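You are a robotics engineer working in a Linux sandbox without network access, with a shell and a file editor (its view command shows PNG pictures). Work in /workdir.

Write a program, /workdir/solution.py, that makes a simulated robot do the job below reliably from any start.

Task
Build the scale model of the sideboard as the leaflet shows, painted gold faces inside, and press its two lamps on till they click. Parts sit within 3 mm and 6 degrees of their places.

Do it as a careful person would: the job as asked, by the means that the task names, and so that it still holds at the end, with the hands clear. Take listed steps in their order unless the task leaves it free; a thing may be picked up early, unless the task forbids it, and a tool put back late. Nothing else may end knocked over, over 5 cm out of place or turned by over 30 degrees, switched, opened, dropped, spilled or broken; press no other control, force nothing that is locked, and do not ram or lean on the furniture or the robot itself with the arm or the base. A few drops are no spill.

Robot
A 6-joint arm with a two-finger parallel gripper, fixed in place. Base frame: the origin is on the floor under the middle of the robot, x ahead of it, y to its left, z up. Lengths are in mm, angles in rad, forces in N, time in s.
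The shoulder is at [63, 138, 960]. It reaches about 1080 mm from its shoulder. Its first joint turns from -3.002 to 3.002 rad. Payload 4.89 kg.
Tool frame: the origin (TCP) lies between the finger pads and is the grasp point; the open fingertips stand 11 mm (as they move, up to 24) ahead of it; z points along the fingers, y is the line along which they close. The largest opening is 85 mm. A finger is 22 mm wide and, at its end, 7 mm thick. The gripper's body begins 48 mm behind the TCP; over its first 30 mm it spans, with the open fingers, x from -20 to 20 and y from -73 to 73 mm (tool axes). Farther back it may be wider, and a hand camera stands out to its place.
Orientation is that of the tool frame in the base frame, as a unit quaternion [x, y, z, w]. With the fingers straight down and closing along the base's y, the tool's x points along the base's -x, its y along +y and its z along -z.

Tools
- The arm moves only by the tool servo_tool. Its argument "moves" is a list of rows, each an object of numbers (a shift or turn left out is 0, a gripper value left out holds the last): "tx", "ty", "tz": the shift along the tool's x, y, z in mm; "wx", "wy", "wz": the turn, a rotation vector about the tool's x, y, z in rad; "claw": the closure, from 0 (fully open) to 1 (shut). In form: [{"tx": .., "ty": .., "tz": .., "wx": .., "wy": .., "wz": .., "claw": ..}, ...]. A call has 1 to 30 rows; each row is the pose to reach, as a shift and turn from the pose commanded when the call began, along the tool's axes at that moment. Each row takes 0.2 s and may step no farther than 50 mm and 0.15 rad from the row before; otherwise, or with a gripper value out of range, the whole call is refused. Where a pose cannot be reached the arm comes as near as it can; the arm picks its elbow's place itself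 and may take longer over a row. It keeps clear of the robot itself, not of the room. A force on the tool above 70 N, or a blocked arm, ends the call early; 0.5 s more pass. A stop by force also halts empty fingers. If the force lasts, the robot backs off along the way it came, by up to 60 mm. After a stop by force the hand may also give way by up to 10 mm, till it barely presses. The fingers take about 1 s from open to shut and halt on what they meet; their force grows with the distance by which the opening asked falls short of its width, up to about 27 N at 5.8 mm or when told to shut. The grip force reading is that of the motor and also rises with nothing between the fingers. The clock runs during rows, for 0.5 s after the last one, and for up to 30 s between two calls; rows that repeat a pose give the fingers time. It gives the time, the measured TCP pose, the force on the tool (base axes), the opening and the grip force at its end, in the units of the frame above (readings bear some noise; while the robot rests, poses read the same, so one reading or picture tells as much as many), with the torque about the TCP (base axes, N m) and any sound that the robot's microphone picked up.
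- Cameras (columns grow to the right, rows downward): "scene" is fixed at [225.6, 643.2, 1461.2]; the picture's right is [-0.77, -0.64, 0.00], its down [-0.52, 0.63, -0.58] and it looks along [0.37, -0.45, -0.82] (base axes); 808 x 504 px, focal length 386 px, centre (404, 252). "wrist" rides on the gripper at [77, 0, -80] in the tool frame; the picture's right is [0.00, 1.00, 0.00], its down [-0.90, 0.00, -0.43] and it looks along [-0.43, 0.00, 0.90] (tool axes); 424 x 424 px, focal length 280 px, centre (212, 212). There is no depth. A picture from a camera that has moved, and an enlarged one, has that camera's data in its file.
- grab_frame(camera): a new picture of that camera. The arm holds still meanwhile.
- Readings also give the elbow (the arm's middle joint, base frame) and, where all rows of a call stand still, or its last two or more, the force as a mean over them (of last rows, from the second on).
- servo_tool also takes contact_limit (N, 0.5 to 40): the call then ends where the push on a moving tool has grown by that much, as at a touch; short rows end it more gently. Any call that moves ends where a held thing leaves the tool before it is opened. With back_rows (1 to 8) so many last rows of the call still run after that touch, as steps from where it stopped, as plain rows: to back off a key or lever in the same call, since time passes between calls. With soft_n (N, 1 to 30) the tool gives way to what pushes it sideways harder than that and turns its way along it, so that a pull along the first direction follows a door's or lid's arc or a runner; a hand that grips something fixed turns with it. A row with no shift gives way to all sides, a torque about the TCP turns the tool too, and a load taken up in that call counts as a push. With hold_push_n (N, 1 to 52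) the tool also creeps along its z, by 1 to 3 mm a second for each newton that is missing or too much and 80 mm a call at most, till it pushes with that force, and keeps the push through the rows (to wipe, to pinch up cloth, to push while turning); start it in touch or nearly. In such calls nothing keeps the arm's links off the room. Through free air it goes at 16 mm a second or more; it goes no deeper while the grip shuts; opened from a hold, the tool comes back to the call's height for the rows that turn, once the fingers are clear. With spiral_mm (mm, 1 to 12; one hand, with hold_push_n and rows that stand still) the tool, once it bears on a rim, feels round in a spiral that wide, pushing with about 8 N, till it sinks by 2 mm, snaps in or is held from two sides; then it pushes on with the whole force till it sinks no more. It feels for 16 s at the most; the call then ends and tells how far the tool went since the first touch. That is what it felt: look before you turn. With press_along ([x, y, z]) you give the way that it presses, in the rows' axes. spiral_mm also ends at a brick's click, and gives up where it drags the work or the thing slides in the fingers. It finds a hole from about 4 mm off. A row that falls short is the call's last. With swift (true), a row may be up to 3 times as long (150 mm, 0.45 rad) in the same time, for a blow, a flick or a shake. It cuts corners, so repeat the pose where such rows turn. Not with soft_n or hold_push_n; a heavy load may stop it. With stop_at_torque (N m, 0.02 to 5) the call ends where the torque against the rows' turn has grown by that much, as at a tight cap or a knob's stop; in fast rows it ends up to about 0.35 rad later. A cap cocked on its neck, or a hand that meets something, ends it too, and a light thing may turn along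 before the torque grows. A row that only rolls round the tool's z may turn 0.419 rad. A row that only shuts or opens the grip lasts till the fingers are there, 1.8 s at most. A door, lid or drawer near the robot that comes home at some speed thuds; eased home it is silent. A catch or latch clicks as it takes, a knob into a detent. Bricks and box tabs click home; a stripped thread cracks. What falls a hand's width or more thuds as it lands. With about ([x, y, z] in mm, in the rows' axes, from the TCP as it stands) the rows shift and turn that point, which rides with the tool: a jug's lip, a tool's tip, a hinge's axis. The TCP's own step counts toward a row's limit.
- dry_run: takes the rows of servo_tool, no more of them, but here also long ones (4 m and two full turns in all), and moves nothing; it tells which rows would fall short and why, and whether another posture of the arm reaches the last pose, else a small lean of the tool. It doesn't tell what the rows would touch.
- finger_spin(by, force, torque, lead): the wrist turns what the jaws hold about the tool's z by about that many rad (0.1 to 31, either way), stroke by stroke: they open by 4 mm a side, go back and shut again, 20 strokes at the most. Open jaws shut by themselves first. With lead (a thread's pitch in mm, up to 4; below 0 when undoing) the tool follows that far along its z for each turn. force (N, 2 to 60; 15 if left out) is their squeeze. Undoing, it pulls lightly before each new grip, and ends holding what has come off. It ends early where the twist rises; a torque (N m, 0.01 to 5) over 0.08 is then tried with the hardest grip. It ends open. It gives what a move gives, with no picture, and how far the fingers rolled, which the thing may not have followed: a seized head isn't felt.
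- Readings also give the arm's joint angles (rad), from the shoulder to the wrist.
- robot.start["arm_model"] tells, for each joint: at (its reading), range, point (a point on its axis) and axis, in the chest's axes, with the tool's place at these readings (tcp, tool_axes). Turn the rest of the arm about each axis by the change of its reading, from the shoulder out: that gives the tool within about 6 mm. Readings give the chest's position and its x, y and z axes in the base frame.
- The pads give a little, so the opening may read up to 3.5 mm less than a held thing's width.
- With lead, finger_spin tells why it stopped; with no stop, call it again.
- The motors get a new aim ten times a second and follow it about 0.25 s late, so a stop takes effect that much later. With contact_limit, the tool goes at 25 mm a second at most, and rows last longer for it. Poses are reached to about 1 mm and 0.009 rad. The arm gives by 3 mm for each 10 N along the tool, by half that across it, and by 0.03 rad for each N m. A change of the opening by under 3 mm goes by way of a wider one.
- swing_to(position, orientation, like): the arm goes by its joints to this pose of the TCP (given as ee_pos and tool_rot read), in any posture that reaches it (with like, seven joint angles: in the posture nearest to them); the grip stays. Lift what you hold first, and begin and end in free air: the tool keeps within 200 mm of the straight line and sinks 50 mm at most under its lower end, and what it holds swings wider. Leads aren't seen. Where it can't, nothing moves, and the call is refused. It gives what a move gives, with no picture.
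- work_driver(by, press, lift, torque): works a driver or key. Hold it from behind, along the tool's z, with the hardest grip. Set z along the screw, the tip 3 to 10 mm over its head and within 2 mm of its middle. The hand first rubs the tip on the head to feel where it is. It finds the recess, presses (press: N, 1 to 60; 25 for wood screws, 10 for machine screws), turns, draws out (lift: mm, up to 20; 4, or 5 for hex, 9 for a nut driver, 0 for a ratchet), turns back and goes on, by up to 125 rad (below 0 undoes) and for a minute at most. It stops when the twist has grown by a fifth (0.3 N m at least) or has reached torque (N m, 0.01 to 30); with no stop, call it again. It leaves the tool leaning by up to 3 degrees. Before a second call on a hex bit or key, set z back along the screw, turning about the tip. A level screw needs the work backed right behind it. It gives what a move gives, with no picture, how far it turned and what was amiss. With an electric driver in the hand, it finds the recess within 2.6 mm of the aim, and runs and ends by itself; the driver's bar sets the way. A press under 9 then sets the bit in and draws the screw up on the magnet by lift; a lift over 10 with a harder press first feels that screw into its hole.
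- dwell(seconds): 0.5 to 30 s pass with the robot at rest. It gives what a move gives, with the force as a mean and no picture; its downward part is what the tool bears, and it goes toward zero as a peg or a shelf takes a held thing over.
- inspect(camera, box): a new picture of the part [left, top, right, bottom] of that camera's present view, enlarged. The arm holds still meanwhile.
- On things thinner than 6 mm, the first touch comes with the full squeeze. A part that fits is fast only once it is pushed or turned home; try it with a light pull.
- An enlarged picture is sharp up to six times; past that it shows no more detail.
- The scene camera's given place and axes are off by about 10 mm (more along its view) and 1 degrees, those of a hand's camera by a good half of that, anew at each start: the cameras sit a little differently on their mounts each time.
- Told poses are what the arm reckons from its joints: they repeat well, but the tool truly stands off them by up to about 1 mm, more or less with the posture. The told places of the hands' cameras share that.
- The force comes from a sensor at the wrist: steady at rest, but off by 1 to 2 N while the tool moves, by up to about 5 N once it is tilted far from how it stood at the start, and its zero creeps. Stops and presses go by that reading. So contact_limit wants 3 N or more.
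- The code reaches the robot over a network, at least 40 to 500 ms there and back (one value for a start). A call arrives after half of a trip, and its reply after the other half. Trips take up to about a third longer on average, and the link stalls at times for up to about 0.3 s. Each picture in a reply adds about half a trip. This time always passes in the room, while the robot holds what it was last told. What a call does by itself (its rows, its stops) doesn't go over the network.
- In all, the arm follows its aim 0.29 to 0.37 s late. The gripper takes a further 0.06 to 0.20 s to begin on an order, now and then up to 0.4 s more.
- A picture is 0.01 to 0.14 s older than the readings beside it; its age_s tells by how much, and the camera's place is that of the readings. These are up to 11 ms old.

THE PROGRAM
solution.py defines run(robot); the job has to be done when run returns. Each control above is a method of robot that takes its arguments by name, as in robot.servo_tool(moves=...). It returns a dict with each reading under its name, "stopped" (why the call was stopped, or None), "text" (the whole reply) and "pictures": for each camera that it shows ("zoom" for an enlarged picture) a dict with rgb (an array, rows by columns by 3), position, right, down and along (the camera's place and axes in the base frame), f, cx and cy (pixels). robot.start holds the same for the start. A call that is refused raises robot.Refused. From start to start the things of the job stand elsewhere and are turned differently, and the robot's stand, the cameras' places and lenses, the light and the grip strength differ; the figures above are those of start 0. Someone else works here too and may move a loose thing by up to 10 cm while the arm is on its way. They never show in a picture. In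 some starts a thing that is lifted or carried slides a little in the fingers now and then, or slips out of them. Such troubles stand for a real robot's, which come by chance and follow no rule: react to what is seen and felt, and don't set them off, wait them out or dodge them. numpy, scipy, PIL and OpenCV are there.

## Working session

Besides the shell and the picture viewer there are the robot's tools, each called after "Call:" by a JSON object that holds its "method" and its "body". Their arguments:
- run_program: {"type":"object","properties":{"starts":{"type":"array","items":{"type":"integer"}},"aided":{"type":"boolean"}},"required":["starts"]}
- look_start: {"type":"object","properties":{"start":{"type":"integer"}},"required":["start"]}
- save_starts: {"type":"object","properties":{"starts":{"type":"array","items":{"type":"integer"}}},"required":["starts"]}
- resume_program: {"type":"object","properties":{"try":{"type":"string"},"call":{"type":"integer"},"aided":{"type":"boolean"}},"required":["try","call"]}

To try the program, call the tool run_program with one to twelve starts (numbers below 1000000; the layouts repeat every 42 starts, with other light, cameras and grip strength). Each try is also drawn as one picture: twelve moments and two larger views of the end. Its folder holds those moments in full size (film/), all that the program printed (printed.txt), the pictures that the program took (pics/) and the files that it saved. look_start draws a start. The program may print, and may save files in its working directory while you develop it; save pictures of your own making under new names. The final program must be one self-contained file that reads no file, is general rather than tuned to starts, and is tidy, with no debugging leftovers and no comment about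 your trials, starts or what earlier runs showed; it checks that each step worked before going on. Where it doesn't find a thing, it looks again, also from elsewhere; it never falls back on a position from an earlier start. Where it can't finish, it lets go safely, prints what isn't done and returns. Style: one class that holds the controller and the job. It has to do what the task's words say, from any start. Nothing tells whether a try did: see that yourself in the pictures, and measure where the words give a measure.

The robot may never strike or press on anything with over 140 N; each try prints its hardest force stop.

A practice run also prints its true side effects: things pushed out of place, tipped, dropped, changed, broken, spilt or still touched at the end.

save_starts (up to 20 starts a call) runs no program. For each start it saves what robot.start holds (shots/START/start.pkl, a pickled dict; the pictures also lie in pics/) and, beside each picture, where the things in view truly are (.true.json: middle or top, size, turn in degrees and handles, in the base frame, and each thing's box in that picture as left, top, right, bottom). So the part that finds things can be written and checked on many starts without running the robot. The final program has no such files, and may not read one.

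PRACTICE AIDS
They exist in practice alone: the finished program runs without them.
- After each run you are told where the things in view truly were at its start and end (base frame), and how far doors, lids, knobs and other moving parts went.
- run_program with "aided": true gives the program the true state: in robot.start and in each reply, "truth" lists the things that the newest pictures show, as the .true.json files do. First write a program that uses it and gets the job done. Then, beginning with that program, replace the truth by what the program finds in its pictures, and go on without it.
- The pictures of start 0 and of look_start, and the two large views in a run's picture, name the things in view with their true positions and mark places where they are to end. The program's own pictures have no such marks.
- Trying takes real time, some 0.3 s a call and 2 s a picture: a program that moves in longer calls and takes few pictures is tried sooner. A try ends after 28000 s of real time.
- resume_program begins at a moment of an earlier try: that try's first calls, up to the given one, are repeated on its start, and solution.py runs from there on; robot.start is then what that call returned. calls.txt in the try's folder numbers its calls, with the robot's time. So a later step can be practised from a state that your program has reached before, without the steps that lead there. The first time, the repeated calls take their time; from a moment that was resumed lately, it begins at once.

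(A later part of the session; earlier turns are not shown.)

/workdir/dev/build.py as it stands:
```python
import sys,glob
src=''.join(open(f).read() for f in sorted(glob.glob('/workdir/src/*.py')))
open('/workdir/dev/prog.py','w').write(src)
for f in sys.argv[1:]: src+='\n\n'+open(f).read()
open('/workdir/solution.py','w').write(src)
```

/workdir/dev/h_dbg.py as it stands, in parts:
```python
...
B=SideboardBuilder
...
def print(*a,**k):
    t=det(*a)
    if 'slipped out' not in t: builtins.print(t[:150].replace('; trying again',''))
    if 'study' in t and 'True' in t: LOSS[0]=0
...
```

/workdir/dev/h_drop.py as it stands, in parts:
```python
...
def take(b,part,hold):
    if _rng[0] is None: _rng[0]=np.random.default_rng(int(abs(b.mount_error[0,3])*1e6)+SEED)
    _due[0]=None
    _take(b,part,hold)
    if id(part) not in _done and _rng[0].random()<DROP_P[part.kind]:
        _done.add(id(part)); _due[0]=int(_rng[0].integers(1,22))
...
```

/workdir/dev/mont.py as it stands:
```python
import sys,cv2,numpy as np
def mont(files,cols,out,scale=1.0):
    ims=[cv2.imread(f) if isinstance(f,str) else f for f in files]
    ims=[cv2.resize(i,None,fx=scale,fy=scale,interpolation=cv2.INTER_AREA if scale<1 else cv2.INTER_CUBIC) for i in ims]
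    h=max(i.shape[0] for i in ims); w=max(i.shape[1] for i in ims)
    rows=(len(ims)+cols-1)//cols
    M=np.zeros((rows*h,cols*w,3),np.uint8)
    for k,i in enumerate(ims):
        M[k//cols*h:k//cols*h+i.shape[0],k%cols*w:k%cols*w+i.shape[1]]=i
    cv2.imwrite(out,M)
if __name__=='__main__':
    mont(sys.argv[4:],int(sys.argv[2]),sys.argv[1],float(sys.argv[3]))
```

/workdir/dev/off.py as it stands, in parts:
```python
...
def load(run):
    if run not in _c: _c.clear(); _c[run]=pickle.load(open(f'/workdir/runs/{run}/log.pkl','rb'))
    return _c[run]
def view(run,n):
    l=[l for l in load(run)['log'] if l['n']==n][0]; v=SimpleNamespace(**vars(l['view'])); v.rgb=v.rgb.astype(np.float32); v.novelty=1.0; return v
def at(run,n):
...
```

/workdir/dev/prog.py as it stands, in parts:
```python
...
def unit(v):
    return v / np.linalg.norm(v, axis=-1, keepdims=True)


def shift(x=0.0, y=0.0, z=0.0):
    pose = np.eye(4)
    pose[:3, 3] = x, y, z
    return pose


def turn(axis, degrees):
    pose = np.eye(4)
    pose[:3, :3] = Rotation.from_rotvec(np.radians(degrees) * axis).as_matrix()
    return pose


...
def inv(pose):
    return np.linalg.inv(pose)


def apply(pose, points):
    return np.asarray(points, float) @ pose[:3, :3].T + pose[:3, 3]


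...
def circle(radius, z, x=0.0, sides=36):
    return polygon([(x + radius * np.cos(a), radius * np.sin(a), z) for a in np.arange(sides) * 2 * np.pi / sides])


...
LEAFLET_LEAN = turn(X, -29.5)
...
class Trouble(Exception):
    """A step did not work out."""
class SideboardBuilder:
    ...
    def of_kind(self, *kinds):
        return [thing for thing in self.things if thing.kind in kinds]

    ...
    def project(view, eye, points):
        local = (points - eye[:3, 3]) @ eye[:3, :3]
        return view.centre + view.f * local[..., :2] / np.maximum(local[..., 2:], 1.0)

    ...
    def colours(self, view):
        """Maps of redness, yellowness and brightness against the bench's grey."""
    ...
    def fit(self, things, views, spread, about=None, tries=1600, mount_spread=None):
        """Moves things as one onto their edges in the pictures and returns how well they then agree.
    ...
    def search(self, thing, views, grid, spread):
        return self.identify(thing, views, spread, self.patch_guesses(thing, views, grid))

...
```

```bash
cd /workdir; python3 - <<'E'
import re
s=open('dev/h_drop.py').read()
s=re.sub(r"DROP_P=\{.*\}\n","DROP_P={}\n",s).replace("DROP_P[part.kind]","DROP_P.get(part.kind,0)")
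s+='''
_adv=B.advance
def advance(b,step):
    if step.kind==globals().get('STOP_AT'): step.tries=99; raise Trouble('test over')
    return _adv(b,step)
B.advance=advance
'''
open('dev/h_drop.py','w').write(s)
E
echo "DROP_P={'top':0.8,'lamp':0.9}" > dev/h_cfg.py; python3 dev/build.py dev/h_dbg.py dev/h_drop.py dev/h_cfg.py; python3 dev/replay.py 020_start5 28; tail -3 /tmp/rep/detail.txt | cut -c1-120
```

```text
 seated divider v27 True [0.73, 0.72] [0.2 -0.1 0.5] true-est [0. 0.5 0.] tilt 0/0 t 0
end panel #65 (5, ([0. , 0. , 64.4]), (-1.0), 0.0, 'base')
 pre v28 0.72 [229.6 84.5 15.9 89.6 0.1]
```

Call:
{"method": "run_program", "body": {"starts": [42,43,44,45], "aided": true}}

```text
start 42: the program ran to its end; ended at 3128 s after 952 calls; force stops 0; side effects: none; picture: runs/028_start42/film.png
truly, at the start (base frame, mm): model end panel middle [861.0, 313.0, 782.0], turned 45.0 degrees; model end panel middle [949.0, 224.0, 782.0], turned -135.0 degrees; model divider middle [813.0, 355.0, 747.0], turned -136.0 degrees; model shelf middle [786.0, 212.0, 757.0], turned 41.0 degrees; model shelf middle [849.0, 148.0, 757.0], turned 45.0 degrees; long model panel middle [732.0, 506.0, 782.0], turned -45.0 degrees; left-hand model door middle [470.0, 625.0, 782.0], turned -45.0 degrees; left-hand model door middle [480.0, 728.0, 782.0], turned -45.0 degrees; right-hand model door middle [399.0, 696.0, 782.0], turned -45.0 degrees; right-hand model door middle [547.0, 660.0, 782.0], turned -45.0 degrees; model top middle [586.0, 254.0, 751.0], turned -45.0 degrees; model lamp middle [390.0, 470.0, 784.0], turned 8.0 degrees; model lamp middle [455.0, 518.0, 784.0], turned 138.0 degrees; model base middle [640.0, 414.0, 766.0], turned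 -45.0 degrees
truly, at the end (base frame, mm): model end panel middle [727.0, 327.0, 818.0], turned 45.0 degrees; long model panel middle [659.0, 433.0, 818.0], turned -45.0 degrees; left-hand model door middle [552.0, 461.0, 818.0], turned -45.0 degrees; left-hand model door middle [642.0, 371.0, 818.0], turned -45.0 degrees; right-hand model door middle [688.0, 325.0, 818.0], turned -45.0 degrees; right-hand model door middle [597.0, 416.0, 818.0], turned -45.0 degrees; model top middle [641.0, 413.0, 856.0], turned 135.0 degrees; model lamp middle [390.0, 470.0, 784.0], turned 8.0 degrees; model lamp middle [688.0, 366.0, 904.0], turned 99.0 degrees; model base middle [640.0, 414.0, 766.0], turned -45.0 degrees; leaflet middle [804.0, 630.0, 873.0], turned -42.0 degrees
 LOST #331 top w60 at [ 71. -108. 160.]
 study v118 top True 0.70 [ 65.6 -153.3 8.9 -5.6 0.5] true-est [-0.5 -1.7 0.8] tilt 0/0
 LOST #382 lamp w44.0 at [91. -0. 161.]
 study v144 lamp False 0.33 [56.9 208.2 55.3 -90. 102.2] true-est [150.8 -10.6 137.5] tilt 0/102
 study v154 lamp True 0.39 [-58.5 63.2 26.7 -90. 78.6] true-est [147.5 126. -80.8] tilt 0/79
the lamp does not lie as it seemed to
the lamp does not lie as it seemed to
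the lamp is no longer where it was
 find_model #478
 study v172 lamp False 0.34 [-62.8 42.1 7.1 -90.1 68.7] true-est [162.1 130.3 -27.7] tilt 0/69
the lamp is not to be found
 study v222 lamp False 0.31 [61.1 209.6 48.9 -90.1 102.5] true-est [158.3 -6.7 136.6] tilt 0/102
the lamp is not to be found
the lamp does not lie as it seemed to
the lamp does not lie as it seemed to
the lamp does not lie as it seemed to
 study v274 lamp False 0.18 [-10.5 46.7 24.8 -90.8 81.5] true-est [144.9 78.6 -70.5] tilt 0/82
the lamp does not lie as it seemed to
 study v286 lamp False 0.20 [-26.2 34.6 25.3 -89.9 79.8] true-est [143.1 93.6 -55.3] tilt 0/80
the lamp does not lie as it seemed to
 study v298 lamp False 0.22 [33.8 34.9 25.8 -91.3 78.1] true-est [142.7 34.6 -50.4] tilt 0/78
 study v324 lamp False 0.18 [260.2 -29.6 18.8 179.9 72.7] true-est [196.2 -28.2 -185.3] tilt 0/73
the lamp is not to be found
the lamp does not lie as it seemed to
the lamp does not lie as it seemed to
the lamp is not to be found
Stopped: the lamp could not be put in its place. Not done: lamp, lamp
JUDGE 0.0 0.9 0.1 0.9 0.7 0.5 1.0 0.7 0.7 0.8 1.5 24.1 159.9
t 3128.0 cpu 1440 calls 952 pics 381

start 43: the program ran to its end; ended at 1947 s after 733 calls; force stops 0; side effects: none; picture: runs/028_start43/film.png
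truly, at the start (base frame, mm): model end panel middle [861.0, 242.0, 782.0], turned 45.0 degrees; model end panel middle [949.0, 154.0, 782.0], turned -135.0 degrees; model divider middle [678.0, 70.0, 747.0], turned 27.0 degrees; model shelf middle [789.0, 138.0, 757.0], turned 45.0 degrees; model shelf middle [858.0, 79.0, 757.0], turned 45.0 degrees; long model panel middle [732.0, 435.0, 782.0], turned -45.0 degrees; left-hand model door middle [470.0, 554.0, 782.0], turned -45.0 degrees; left-hand model door middle [480.0, 657.0, 782.0], turned -45.0 degrees; right-hand model door middle [399.0, 625.0, 782.0], turned -45.0 degrees; right-hand model door middle [547.0, 590.0, 782.0], turned -45.0 degrees; model top middle [548.0, 218.0, 751.0], turned -39.0 degrees; model lamp middle [544.0, 659.0, 784.0], turned -84.0 degrees; model lamp middle [342.0, 587.0, 784.0], turned -67.0 degrees
truly, at the end (base frame, mm): model end panel middle [553.0, 430.0, 818.0], turned -135.0 degrees; long model panel middle [660.0, 362.0, 818.0], turned -45.0 degrees; left-hand model door middle [552.0, 391.0, 818.0], turned -45.0 degrees; left-hand model door middle [642.0, 300.0, 818.0], turned -45.0 degrees; right-hand model door middle [688.0, 255.0, 818.0], turned -45.0 degrees; right-hand model door middle [597.0, 346.0, 818.0], turned -45.0 degrees; model top middle [640.0, 343.0, 856.0], turned 135.0 degrees; model lamp middle [620.0, 538.0, 762.0], turned -34.0 degrees; model lamp middle [342.0, 587.0, 784.0], turned -67.0 degrees; model base middle [640.0, 343.0, 766.0], turned -45.0 degrees
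 LOST #302 top w60 at [ 22. -153. 158.]
 study v107 top True 0.72 [ 20.6 -152.6 8.8 -173.4 0.2] true-est [-0. -0.1 0.9] tilt 0/0
 LOST #351 lamp w44.0 at [40. 40. 162.]
 study v153 lamp False 0.20 [-257.7 14.3 19.3 -93.4 75.1] true-est [ 38.9 -122.5 -94.] tilt 0/75
the lamp is not to be found
 study v163 lamp True 0.43 [17.6 131.4 26.7 -44.6 92.9] true-est [-0.4 0.3 -0.6] tilt 93/93
 drag #451
 drag #461
 drag #471
 drag #481
 drag #491
 drag #501
 drag #511
 drag #521
 drag #531
 drag #541
 drag #551
 drag #561
 drag #571
 drag #581
 drag #591
 drag #601
 drag #611
 drag #621
 drag #631
 drag #641
 drag #651
 drag #661
 drag #671
 drag #681
 drag #691
 drag #701
 drag #711
 drag #721
 drag #731
Stopped: the lamp could not be put in its place. Not done: lamp, lamp
JUDGE 0.0 0.1 0.1 0.9 1.5 0.7 0.2 0.7 0.4 0.2 0.5 308.3 197.7
t 1946.4 cpu 499 calls 733 pics 220

start 44: the program ran to its end; ended at 3582 s after 1056 calls; force stops 0; side effects: none; picture: runs/028_start44/film.png
truly, at the start (base frame, mm): model end panel middle [755.0, 278.0, 782.0], turned 45.0 degrees; model end panel middle [843.0, 189.0, 782.0], turned -135.0 degrees; model divider middle [707.0, 301.0, 758.0], turned 36.0 degrees; model shelf middle [680.0, 181.0, 757.0], turned 45.0 degrees; model shelf middle [743.0, 112.0, 757.0], turned 48.0 degrees; long model panel middle [626.0, 470.0, 782.0], turned -45.0 degrees; left-hand model door middle [363.0, 590.0, 782.0], turned -45.0 degrees; left-hand model door middle [374.0, 692.0, 782.0], turned -45.0 degrees; right-hand model door middle [293.0, 660.0, 782.0], turned -45.0 degrees; right-hand model door middle [441.0, 625.0, 782.0], turned -45.0 degrees; model top middle [400.0, 296.0, 751.0], turned -47.0 degrees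; model lamp middle [349.0, 526.0, 784.0], turned 90.0 degrees; model lamp middle [543.0, 625.0, 784.0], turned -67.0 degrees
truly, at the end (base frame, mm): model end panel middle [447.0, 465.0, 818.0], turned -135.0 degrees; long model panel middle [554.0, 398.0, 818.0], turned -45.0 degrees; left-hand model door middle [445.0, 426.0, 818.0], turned -45.0 degrees; left-hand model door middle [536.0, 335.0, 818.0], turned -45.0 degrees; right-hand model door middle [582.0, 290.0, 818.0], turned -45.0 degrees; right-hand model door middle [491.0, 381.0, 818.0], turned -45.0 degrees; model top middle [534.0, 378.0, 856.0], turned -45.0 degrees; model lamp middle [261.0, 527.0, 784.0], turned 25.0 degrees; model lamp middle [600.0, 314.0, 904.0], turned -65.0 degrees; model base middle [534.0, 378.0, 766.0], turned -45.0 degrees
est [ 40.5 -58.6 -144.8] tilt 180/79
 study v214 lamp False 0.27 [-298.6 -87.8 88.3 -64.5 180.] true-est [-0.4 0.2 -0.7] tilt 180/180
 study v224 lamp False 0.13 [-373.3 120.3 35.4 89.8 86.1] true-est [-5.1 -75. 163.3] tilt 180/86
 study v230 lamp False 0.28 [-298.7 -87.8 88.1 -29.9 179.9] true-est [-0.4 -0.1 -0.9] tilt 180/180
the lamp is not to be found
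 study v248 lamp False 0.33 [-24.6 63.3 26.9 -90.2 78.6] true-est [147.1 116.3 -78.3] tilt 0/79
 study v258 lamp False 0.27 [-298.5 -87.8 88.2 -39.3 179.9] true-est [-0.5 0.2 -0.7] tilt 180/180
 study v264 lamp False 0.27 [300.4 -63.8 62.1 179.8 114.] true-est [178.7 64. 104.8] tilt 0/114
 study v274 lamp False 0.28 [-298.4 -87.9 88.3 -73.7 180.] true-est [-0.5 0.4 -0.6] tilt 180/180
 study v284 lamp False 0.21 [318.5 -43.3 45.4 -179.4 98.8] true-est [152.3 46.7 161.1] tilt 0/99
the lamp is not to be found
the lamp is no longer where it was
 study v297 lamp False 0.31 [-19.3 63.1 26.4 -90. 77.9] true-est [148. 110.7 -76.5] tilt 0/78
the lamp is no longer where it was
 study v306 lamp False 0.34 [-42.5 42.4 6.8 -90. 69.1] true-est [162. 133.4 -27.] tilt 0/69
the lamp is no longer where it was
 study v319 lamp False 0.32 [-34.9 63.8 23.1 -90.1 77.7] true-est [151.4 125.9 -75.6] tilt 0/78
the lamp does not lie as it seemed to
 study v327 lamp False 0.27 [46.1 40. 16.7 -89.9 76.2] true-est [152.7 44.8 -47.1] tilt 0/76
 study v333 lamp False 0.35 [-2.6 63.5 26. -90. 77.9] true-est [148.4 93.5 -76.4] tilt 0/78
 study v343 lamp False 0.16 [-71.2 38.3 7.7 -90.3 80.2] true-est [160.6 162.4 -53.7] tilt 0/80
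 study v353 lamp False 0.28 [-299.1 -87.5 88.4 -31.3 180.] true-est [-0.6 -0.1 -0.5] tilt 180/180
 study v371 lamp False 0.28 [-299.2 -87.6 88.5 7.1 180.] true-est [-0.3 -0.5 -0.4] tilt 180/180
the lamp is not to be found
 study v377 lamp False 0.33 [-55.5 41.4 11.5 -90.4 70.] true-est [157.1 147.2 -29.] tilt 0/70
 study v387 lamp False 0.36 [-37.4 63.9 26.4 -90. 78.6] true-est [147.7 128.9 -78.5] tilt 0/79
 study v393 lamp False 0.27 [300.1 -64.1 62.7 180. 114.] true-est [177.8 65.3 104.8] tilt 0/114
 study v399 lamp False 0.27 [-298.5 -87.7 88.4 9.8 180.] true-est [-0.5 -0.4 -0.5] tilt 180/180
 study v417 lamp False 0.27 [-298.5 -87.6 88.2 -50.5 180.] true-est [-0.4 0.2 -0.7] tilt 180/180
the lamp is not to be found
the lamp is no longer where it was
Stopped: the lamp could not be put in its place. Not done: lamp
JUDGE 1.0 0.1 0.1 1.8 1.5 0.9 0.8 0.7 0.4 0.2 0.5 1.4 183.9
t 3581.3 cpu 1502 calls 1056 pics 426

start 45: the program ran to its end; ended at 2289 s after 922 calls; force stops 0; side effects: none; picture: runs/028_start45/film.png
truly, at the start (base frame, mm): model end panel middle [790.0, 242.0, 782.0], turned 45.0 degrees; model end panel middle [879.0, 154.0, 782.0], turned -135.0 degrees; model divider middle [895.0, 305.0, 747.0], turned 29.0 degrees; model shelf middle [712.0, 146.0, 757.0], turned 43.0 degrees; model shelf middle [778.0, 78.0, 757.0], turned 45.0 degrees; long model panel middle [661.0, 435.0, 782.0], turned -45.0 degrees; left-hand model door middle [399.0, 554.0, 782.0], turned -45.0 degrees; left-hand model door middle [409.0, 657.0, 782.0], turned -45.0 degrees; right-hand model door middle [328.0, 625.0, 782.0], turned -45.0 degrees; right-hand model door middle [477.0, 590.0, 782.0], turned -45.0 degrees; model top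 middle [451.0, 234.0, 751.0], turned -43.0 degrees; model lamp middle [313.0, 446.0, 784.0], turned 40.0 degrees; model lamp middle [523.0, 612.0, 784.0], turned 176.0 degrees; model base middle [569.0, 343.0, 766.0], turned -45.0 degrees
truly, at the end (base frame, mm): model end panel middle [655.0, 256.0, 818.0], turned 45.0 degrees; long model panel middle [588.0, 362.0, 818.0], turned -45.0 degrees; left-hand model door middle [478.0, 388.0, 818.0], turned -45.0 degrees; left-hand model door middle [570.0, 298.0, 818.0], turned -45.0 degrees; right-hand model door middle [615.0, 253.0, 818.0], turned -45.0 degrees; right-hand model door middle [524.0, 343.0, 818.0], turned -45.0 degrees; model top middle [562.0, 341.0, 857.0], turned -45.0 degrees; model lamp middle [274.0, 561.0, 784.0], turned 148.0 degrees; model lamp middle [628.0, 276.0, 904.0], turned 176.0 degrees; model base middle [568.0, 342.0, 766.0], turned -45.0 degrees
260.1 -107.9 0.7 -63.9 0.1] true-est [-0.3 0.6 -0.1] tilt 0/0
 home lamp #439 False [-3.8 -3.2 9.4 -2.6 4.8 0.]
something is in the way of the lamp
 home lamp #453 False [-6.2 -4.6 7.5 -2.8 4.8 -0.1]
something is in the way of the lamp
 set_down #460
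 home lamp #484 False [-4.7 -0.7 8.7 -2.1 4.5 0.1]
 home lamp #495 False [-4.4 -4.2 7.2 -2.6 4.5 0.1]
something is in the way of the lamp
 home lamp #507 False [-3.8 -2.9 7.2 -3. 5. 0.]
something is in the way of the lamp
 set_down #514
 home lamp #536 False [-3.5 -3.2 8.8 -2.5 4.7 0.5]
 home lamp #547 False [-6.1 -2.3 8.7 -3.1 5.7 -0.2]
 home lamp #558 False [-4.3 -1.3 7.2 -2.8 4.5 -0.2]
something is in the way of the lamp
 home lamp #570 False [-5.1 -3. 7.2 -2.4 4.2 -0.2]
something is in the way of the lamp
 set_down #577
 home lamp #603 False [-4.9 -1.7 7.2 -1.9 3.5 0.]
 home lamp #614 False [-5.8 -3.2 8.6 -2.7 4.8 0.]
 home lamp #625 False [-4.5 -1.9 7.3 -2.4 4. -0.1]
 home lamp #636 False [-4.4 -3.2 7.6 -1.9 2.7 -0.3]
the lamp does not go in
 home lamp #647 False [-3.6 -1.7 7.5 -1.1 1.8 -0.5]
 home lamp #658 False [-2.8 0.2 7.1 -2.1 3.2 0.1]
 home lamp #667 False [-2.5 0.7 7.2 -1.6 2.1 -0.1]
 home lamp #678 False [-5. -2.5 7.1 -1.9 2.9 -0.2]
the lamp does not go in
 set_down #684
 home lamp #709 False [4.5 3.2 8.8 2.7 -4.5 -0.7]
 home lamp #720 False [7. 3. 8.8 2.5 -4.4 0.2]
something is in the way of the lamp
 home lamp #734 False [6.5 3.6 7.3 2.9 -4.4 -0.5]
something is in the way of the lamp
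 set_down #741
 home lamp #764 False [2.2 -4.2 7.3 -3.2 -1.8 0.3]
 home lamp #773 False [3.9 -4.2 8.5 -3.6 -1.9 0.1]
 home lamp #782 False [2.5 -2.7 7.2 -4.4 -2.1 -0.3]
 home lamp #793 False [0.8 -5.8 7.3 -3.3 -1.9 0.3]
the lamp does not go in
 home lamp #804 False [1.9 -7.6 7.4 -4.7 -2.7 -0.1]
 home lamp #813 False [2. -5.6 7.5 -3.6 -2.1 -0.1]
 home lamp #822 False [4. -5.1 7.1 -4.3 -2.5 0.2]
 home lamp #831 False [2.3 -5.7 7.1 -3.4 -2.4 -0.4]
the lamp does not go in
 set_down #837
 home lamp #860 False [-5.6 -3.4 8.5 -2.1 3.8 -0.2]
 home lamp #871 False [-4.6 -4.5 8.4 -2.6 4.8 -0.]
 home lamp #882 False [-4.8 -3.8 7.3 -2.4 4.2 0.1]
 home lamp #891 False [-5.8 -3.8 7.5 -2. 3.6 -0.2]
the lamp does not go in
 home lamp #904 False [-4.9 -3.5 7.2 -1.9 4. -0.2]
 home lamp #913 False [-4.2 -0.9 7.1 -2.5 3.6 0.2]
something is in the way of the lamp
Stopped: the lamp could not be put in its place. Not done: lamp
 set_down #920
JUDGE 2.2 1.6 0.9 2.8 1.5 0.9 2.7 1.4 2.0 1.3 6.3 5.1 181.1
t 2288.6 cpu 250 calls 922 pics 316
```

```bash
cd /workdir; python3 dev/mont.py /tmp/m.png 3 0.5 runs/028_start43/v163* runs/028_start44/v214* runs/028_start42/v154* $(ls runs/028_start42/v*rumlamp* | head -1) $(ls runs/028_start44/v*rumlamp* | head -1) $(ls runs/028_start43/v*rumlamp* | head -1); awk '/^top #/{f=1} f' runs/028_start45/detail.txt | grep -v " id " | cut -c1-130 | head -48
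```

```text
top #337 (60, ([-32. , 0. , 14.1]), (-1.0), -7.5, 'base')
 pre v116 0.65 [ -6.6 -160.1 9.5 1.8 0.7]
 pre v117 0.68 [ -6.3 -160.5 9.5 1.9 0.7]
 grasp v118 #345 0.48 [-0.2 0.6 -0.1] true-est [-0. 0.1 1.1] tilt 0/1
 grasp v119 #348 0.63 [-0.2 0.4 -0.8] true-est [-0.2 0.2 1.1] tilt 1/1
 base v120 True 0.63 [0. 0. -0.]
 (injected)
 LOST #351 top w60 at [ 1. 1. 129.]
the top slipped out of the fingers; trying again
 #352 the held thing left the tool; the commanded pose is now the measured one w=0.0 
 rummage v124 top True 0.30 [-0.3 -2.3 114.8 0.5 0.1] true-est [0.3 -0.4 0.8] tilt 0/0
 base v125 True 0.89 [-0. 0.1 -0.]
 base v126 True 0.9 [0. -0.1 0.]
 study v126 top True 0.47 [-0.2 -2.5 114.9 0.4 0.2] true-est [0.2 -0.3 0.7] tilt 0/0
 base v127 True 0.86 [0. 0. 0.]
 seated top v127 True [0.5, 0.61] [2.1 0.1 0.4] true-est [0.3 -0.7 1.5] tilt 0/0 t 819.4
lamp #367 (44.0, ([0. , 0. , 85.1]), (-1.0), 0.0, 'base')
 pre v128 0.83 [-222.5 159. 0. 44.2 0.1]
 pre v129 0.83 [-222.4 159.2 0. 44.1 0.]
 grasp v130 #374 0.71 [0.4 0.4 -0.1] true-est [-0.3 0. 0.6] tilt 0/0
 grasp v131 #377 0.72 [0.5 0.2 0.1] true-est [0.5 -0.6 0.4] tilt 0/0
 base v132 True 0.88 [-0.1 -0.1 -0.]
 (injected)
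 #380 w=0.0 snap
 LOST #380 lamp w44.0 at [92. -0. 147.]
the lamp slipped out of the fingers; trying again
 rummage v136 lamp True 0.55 [91.6 -0.3 120.2 -1. 0.] true-est [0.4 0.2 0.4] tilt 0/0
 base v137 True 0.23 [-0. 0. 0.]
 base v138 True 0.88 [0. -0.1 -0.]
 study v138 lamp True 0.77 [91.6 -0.5 120.8 -0.5 0.1] true-est [0.4 0.4 -0.2] tilt 0/0
 seated lamp v138 True [0.07, 0.15] [0. 0. 0.] true-est [-0. -0.1 1.1] tilt 0/0 t 900.0
lamp #394 (44.0, ([0. , 0. , 85.1]), (-1.0), 0.0, 'base')
 pre v139 0.86 [-254.7 -107.9 0.4 62.4 0.3]
 pre v140 0.86 [-254.6 -108. 0.4 62.4 0.3]
 grasp v141 #401 0.62 [-0.5 -0.1 -0.3] true-est [0.8 -0.4 0.2] tilt 0/1
 #403 w=52.5 thud
 (injected)
 LOST #404 lamp w44.0 at [-232. -86. 162.]
the lamp slipped out of the fingers; trying again
 rummage v145 lamp True 0.69 [-260.3 -107.9 0.2 -63.9 0.] true-est [-0.2 0.7 0.4] tilt 0/0
 base v146 True 0.28 [0. 0. -0.]
 base v147 True 0.28 [0. 0. -0.]
 study v147 lamp True 0.86 [-260.1 -107.9 0.7 -63.9 0.1] true-est [-0.3 0.6 -0.1] tilt 0/0
lamp #418 (44.0, ([0. , 0. , 85.1]), (-1.0), 0.0, 'base')
 pre v148 0.89 [-260. -107.7 0.7 -63.5 0.1]
 pre v149 0.87 [-260.1 -107.9 0.7 -63.5 0.1]
 grasp v150 #426 0.70 [-0.5 0.3 -0.1] true-est [-0.2 0.7 -0.1] tilt 0/0
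 grasp v151 #430 0.75 [-0.6 0.5 -0.1] true-est [0.3 -0.4 0.] tilt 0/0
```

View /tmp/m.png

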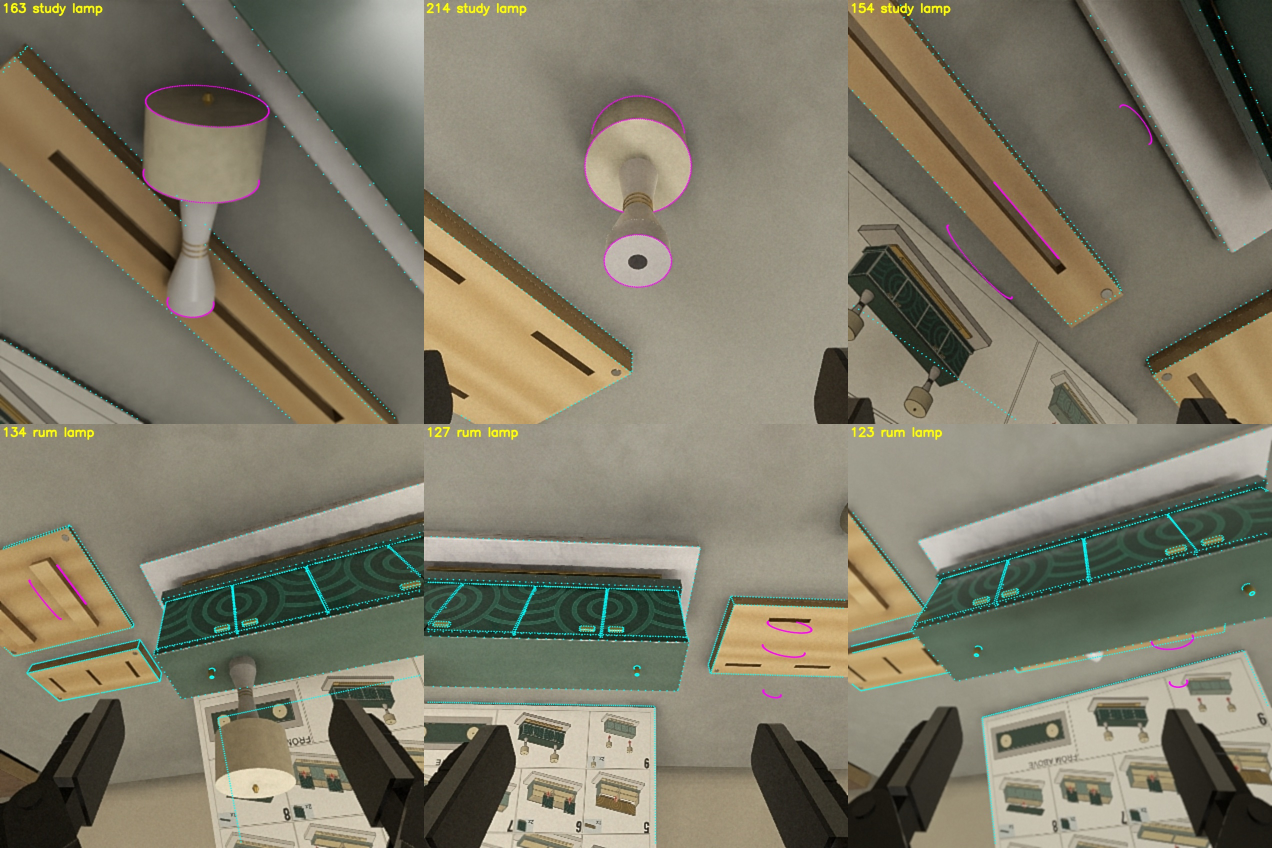

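```bash
cd /workdir; python3 dev/build.py; cat > /tmp/a.py <<'E'
import sys; sys.path.insert(0,'/workdir/dev')
from off import *
ims=[]
for run,n,m in (('028_start43',163,164),('028_start43',165,166),('028_start43',162,164),('028_start44',214,215)):
    b,_=at(run,m); v=view(run,n)
    lamp=[s.part for s in b.steps if s.kind=='lamp' and s.part is not None and not s.done][0]
    if m==215: lamp.pose=b.base.pose@shift(-298.6,-87.8,88.3)@turn(X,180)
    b.fit([lamp],[v],(2,2,1,2,2,2))
    eye=b.eye(v); e=apply(inv(lamp.pose),eye[:3,3]); s=unit(np.cross(Z,e))
    xs,zs=np.meshgrid(np.arange(-30,30,0.15),np.arange(95,-8,-0.15))
    P=xs[...,None]*s+zs[...,None]*Z
    px=b.project(v,eye,apply(lamp.pose,P)).astype(np.float32)
    im=cv2.remap(np.clip(v.rgb[...,::-1],0,255).astype(np.uint8),px[...,0],px[...,1],cv2.INTER_CUBIC)
    for z in range(0,91,10):
        for x in range(-25,26,5): cv2.circle(im,(int((x+30)/.15),int((95-z)/.15)),1,(0,0,255),-1)
    ims.append(im)
    col=b.colours(v)
    for name,p in (('top',[8,8,88]),('under',[12,12,60]),('side',22*unit(e*[1,1,0])+74*Z),('body',8*unit(e*[1,1,0])+12*Z)):
        q=np.round(b.project(v,eye,apply(lamp.pose,p))).astype(int); print(name,(col[q[1]-2:q[1]+3,q[0]-2:q[0]+3].mean((0,1))*100).round(),end=' ')
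    print()
cv2.imwrite('/tmp/m.png',np.hstack(ims[:3]))
E
python3 /tmp/a.py
```

```text
top [  1.   1. -53.] under [ 3. 10. 15.] side [  7.  14. -45.] body [ 22.  36. -78.] 
top [ 3.  9. 15.] under [ -0.   0. -22.] side [ 3.  7. 24.] body [-0. -6. 36.] 
top [ -0.   1. -27.] under [ 3.  9. 14.] side [  0.   0. -30.] body [  22.   33. -120.] 
top [3. 7. 9.] under [ 2.  6. 20.] side [  5.  13. -36.] body [  6.   6. -22.] 
```

View /tmp/m.png

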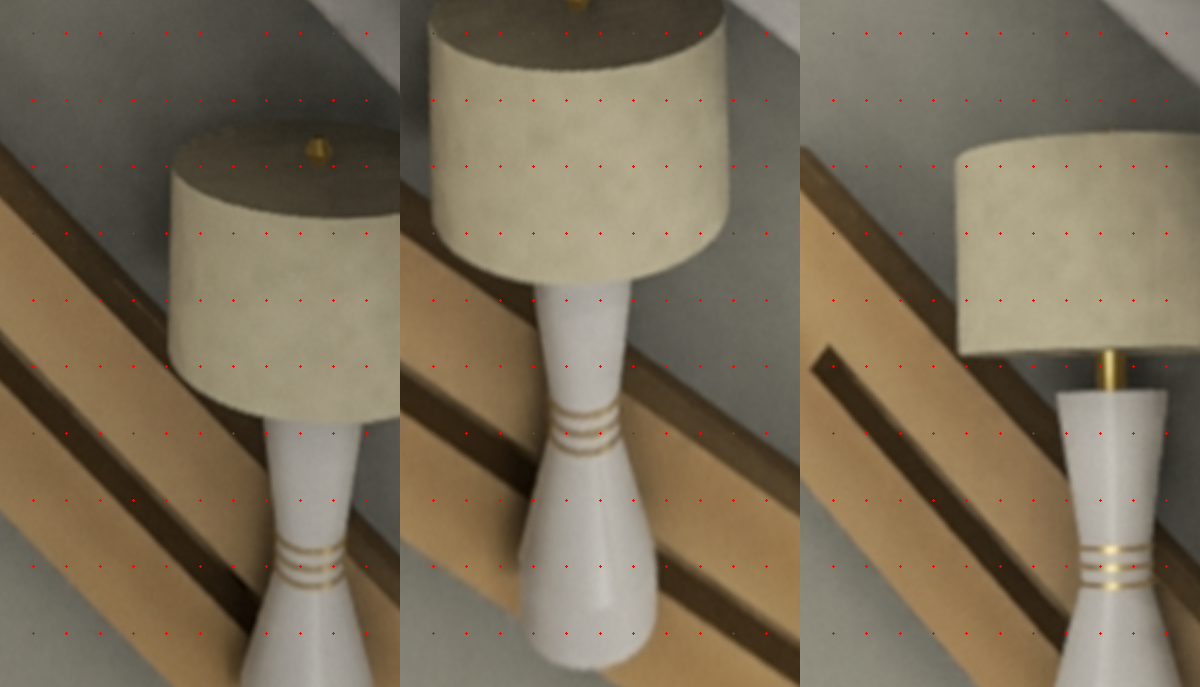

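```bash
cd /workdir; cat > /tmp/a.py <<'E'
import sys,glob,re; sys.path.insert(0,'/workdir/dev')
from off import *
for d in sorted(glob.glob('/workdir/runs/02[458]*')):
    run=d.split('/')[-1]
    try: load(run)
    except Exception: continue
    txt=open(d+'/detail.txt').read(); m=re.search(r'lamp #\d+ .*\n pre v(\d+)',txt)
    if not m: continue
    n=int(m.group(1)); b,_=at(run,n+1); v=view(run,n)
    lamp=[s.part for s in b.steps if s.kind=='lamp' and s.part is not None and not s.done][0]
    eye=b.eye(v); e=apply(inv(lamp.pose),eye[:3,3]); col=b.colours(v); out=[]
    for name,p in (('top',[8,8,88]),('side',22*unit(e*[1,1,0])+74*Z)):
        q=np.round(b.project(v,eye,apply(lamp.pose,p))).astype(int); out.append((col[q[1]-1:q[1]+2,q[0]-1:q[0]+2].mean((0,1))*100).round().astype(int))
    b,v=at(run,9); col=b.colours(v); b,_=at(run,30)
    for k,p in (('back rack',[60,-10,16]),('shelf board',[0,55,6]),('leaflet',apply(LEAFLET_LEAN,[0,0,15])),('base',[0,-45,15])):
        for n in (8,9,10):
            v=view(run,n); q=np.round(b.project(v,b.eye(v),apply(b.of_kind(k)[0].pose,p))).astype(int)
            if (q>5).all() and (q<415).all(): out.append((b.colours(v)[q[1]-1:q[1]+2,q[0]-1:q[0]+2].mean((0,1))*100).round().astype(int)); break
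    print(run[4:],*out)
E
python3 /tmp/a.py | sed 's/  */ /g'
```

```text
start10 [ 3 5 29] [ 6 12 -3] [ 17 24 -18] [ 18 21 -20] [ 5 7 -140] [-1 -7 22]
start11 [ 5 12 9] [11 18 -8] [ 18 25 -20] [16 24 -2] [ 3 2 -6] [ 0 -7 17]
start12 [ 3 7 31] [ 9 17 -11] [ 18 24 -19] [ 16 22 -15] [ 3 2 -19] [ 0 -7 23]
start13 [ 2 7 31] [ 8 14 0] [ 18 24 -20] [ 16 22 -11] [ 3 8 -145] [-1 -7 17]
start16 [ 3 6 26] [ 6 13 -19] [ 18 24 -25] [ 18 21 -13] [ 4 5 -144] [ 0 -7 18]
start7 [ 3 9 16] [ 7 14 -21] [ 18 24 -12] [ 17 21 -15] [ 1 2 -67] [-1 -7 28]
start14 [ 2 6 27] [ 6 14 1] [ 17 24 -17] [15 23 -2] [ 2 1 -8] [ 0 -7 20]
start15 [ 4 11 8] [ 7 18 -34] [ 17 25 -18] [ 17 22 -15] [ 2 2 -14] [ 0 -7 20]
start18 [ 3 9 17] [ 8 14 -14] [ 18 25 -18] [ 16 22 -12] [ 3 1 -7] [ 0 -7 22]
start55 [ 3 11 8] [ 7 14 -17] [ 18 25 -15] [ 17 22 -12] [ 1 2 -69] [-1 -7 21]
start42 [ 3 9 17] [ 8 14 -22] [ 18 24 -14] [ 17 22 -16] [ 3 4 -113] [ 0 -7 28]
start43 [ 3 8 36] [ 11 20 -17] [ 17 24 -19] [ 17 22 -14] [ 1 2 -64] [ 0 -7 16]
start44 [ 4 8 31] [ 8 18 11] [ 19 27 -29] [18 32 -1] [ 14 42 -38] [ 0 -8 5]
start45 [ 3 9 30] [ 9 16 11] [ 18 23 -21] [ 18 21 -14] [ 0 3 -115] [ 0 -7 21]
```

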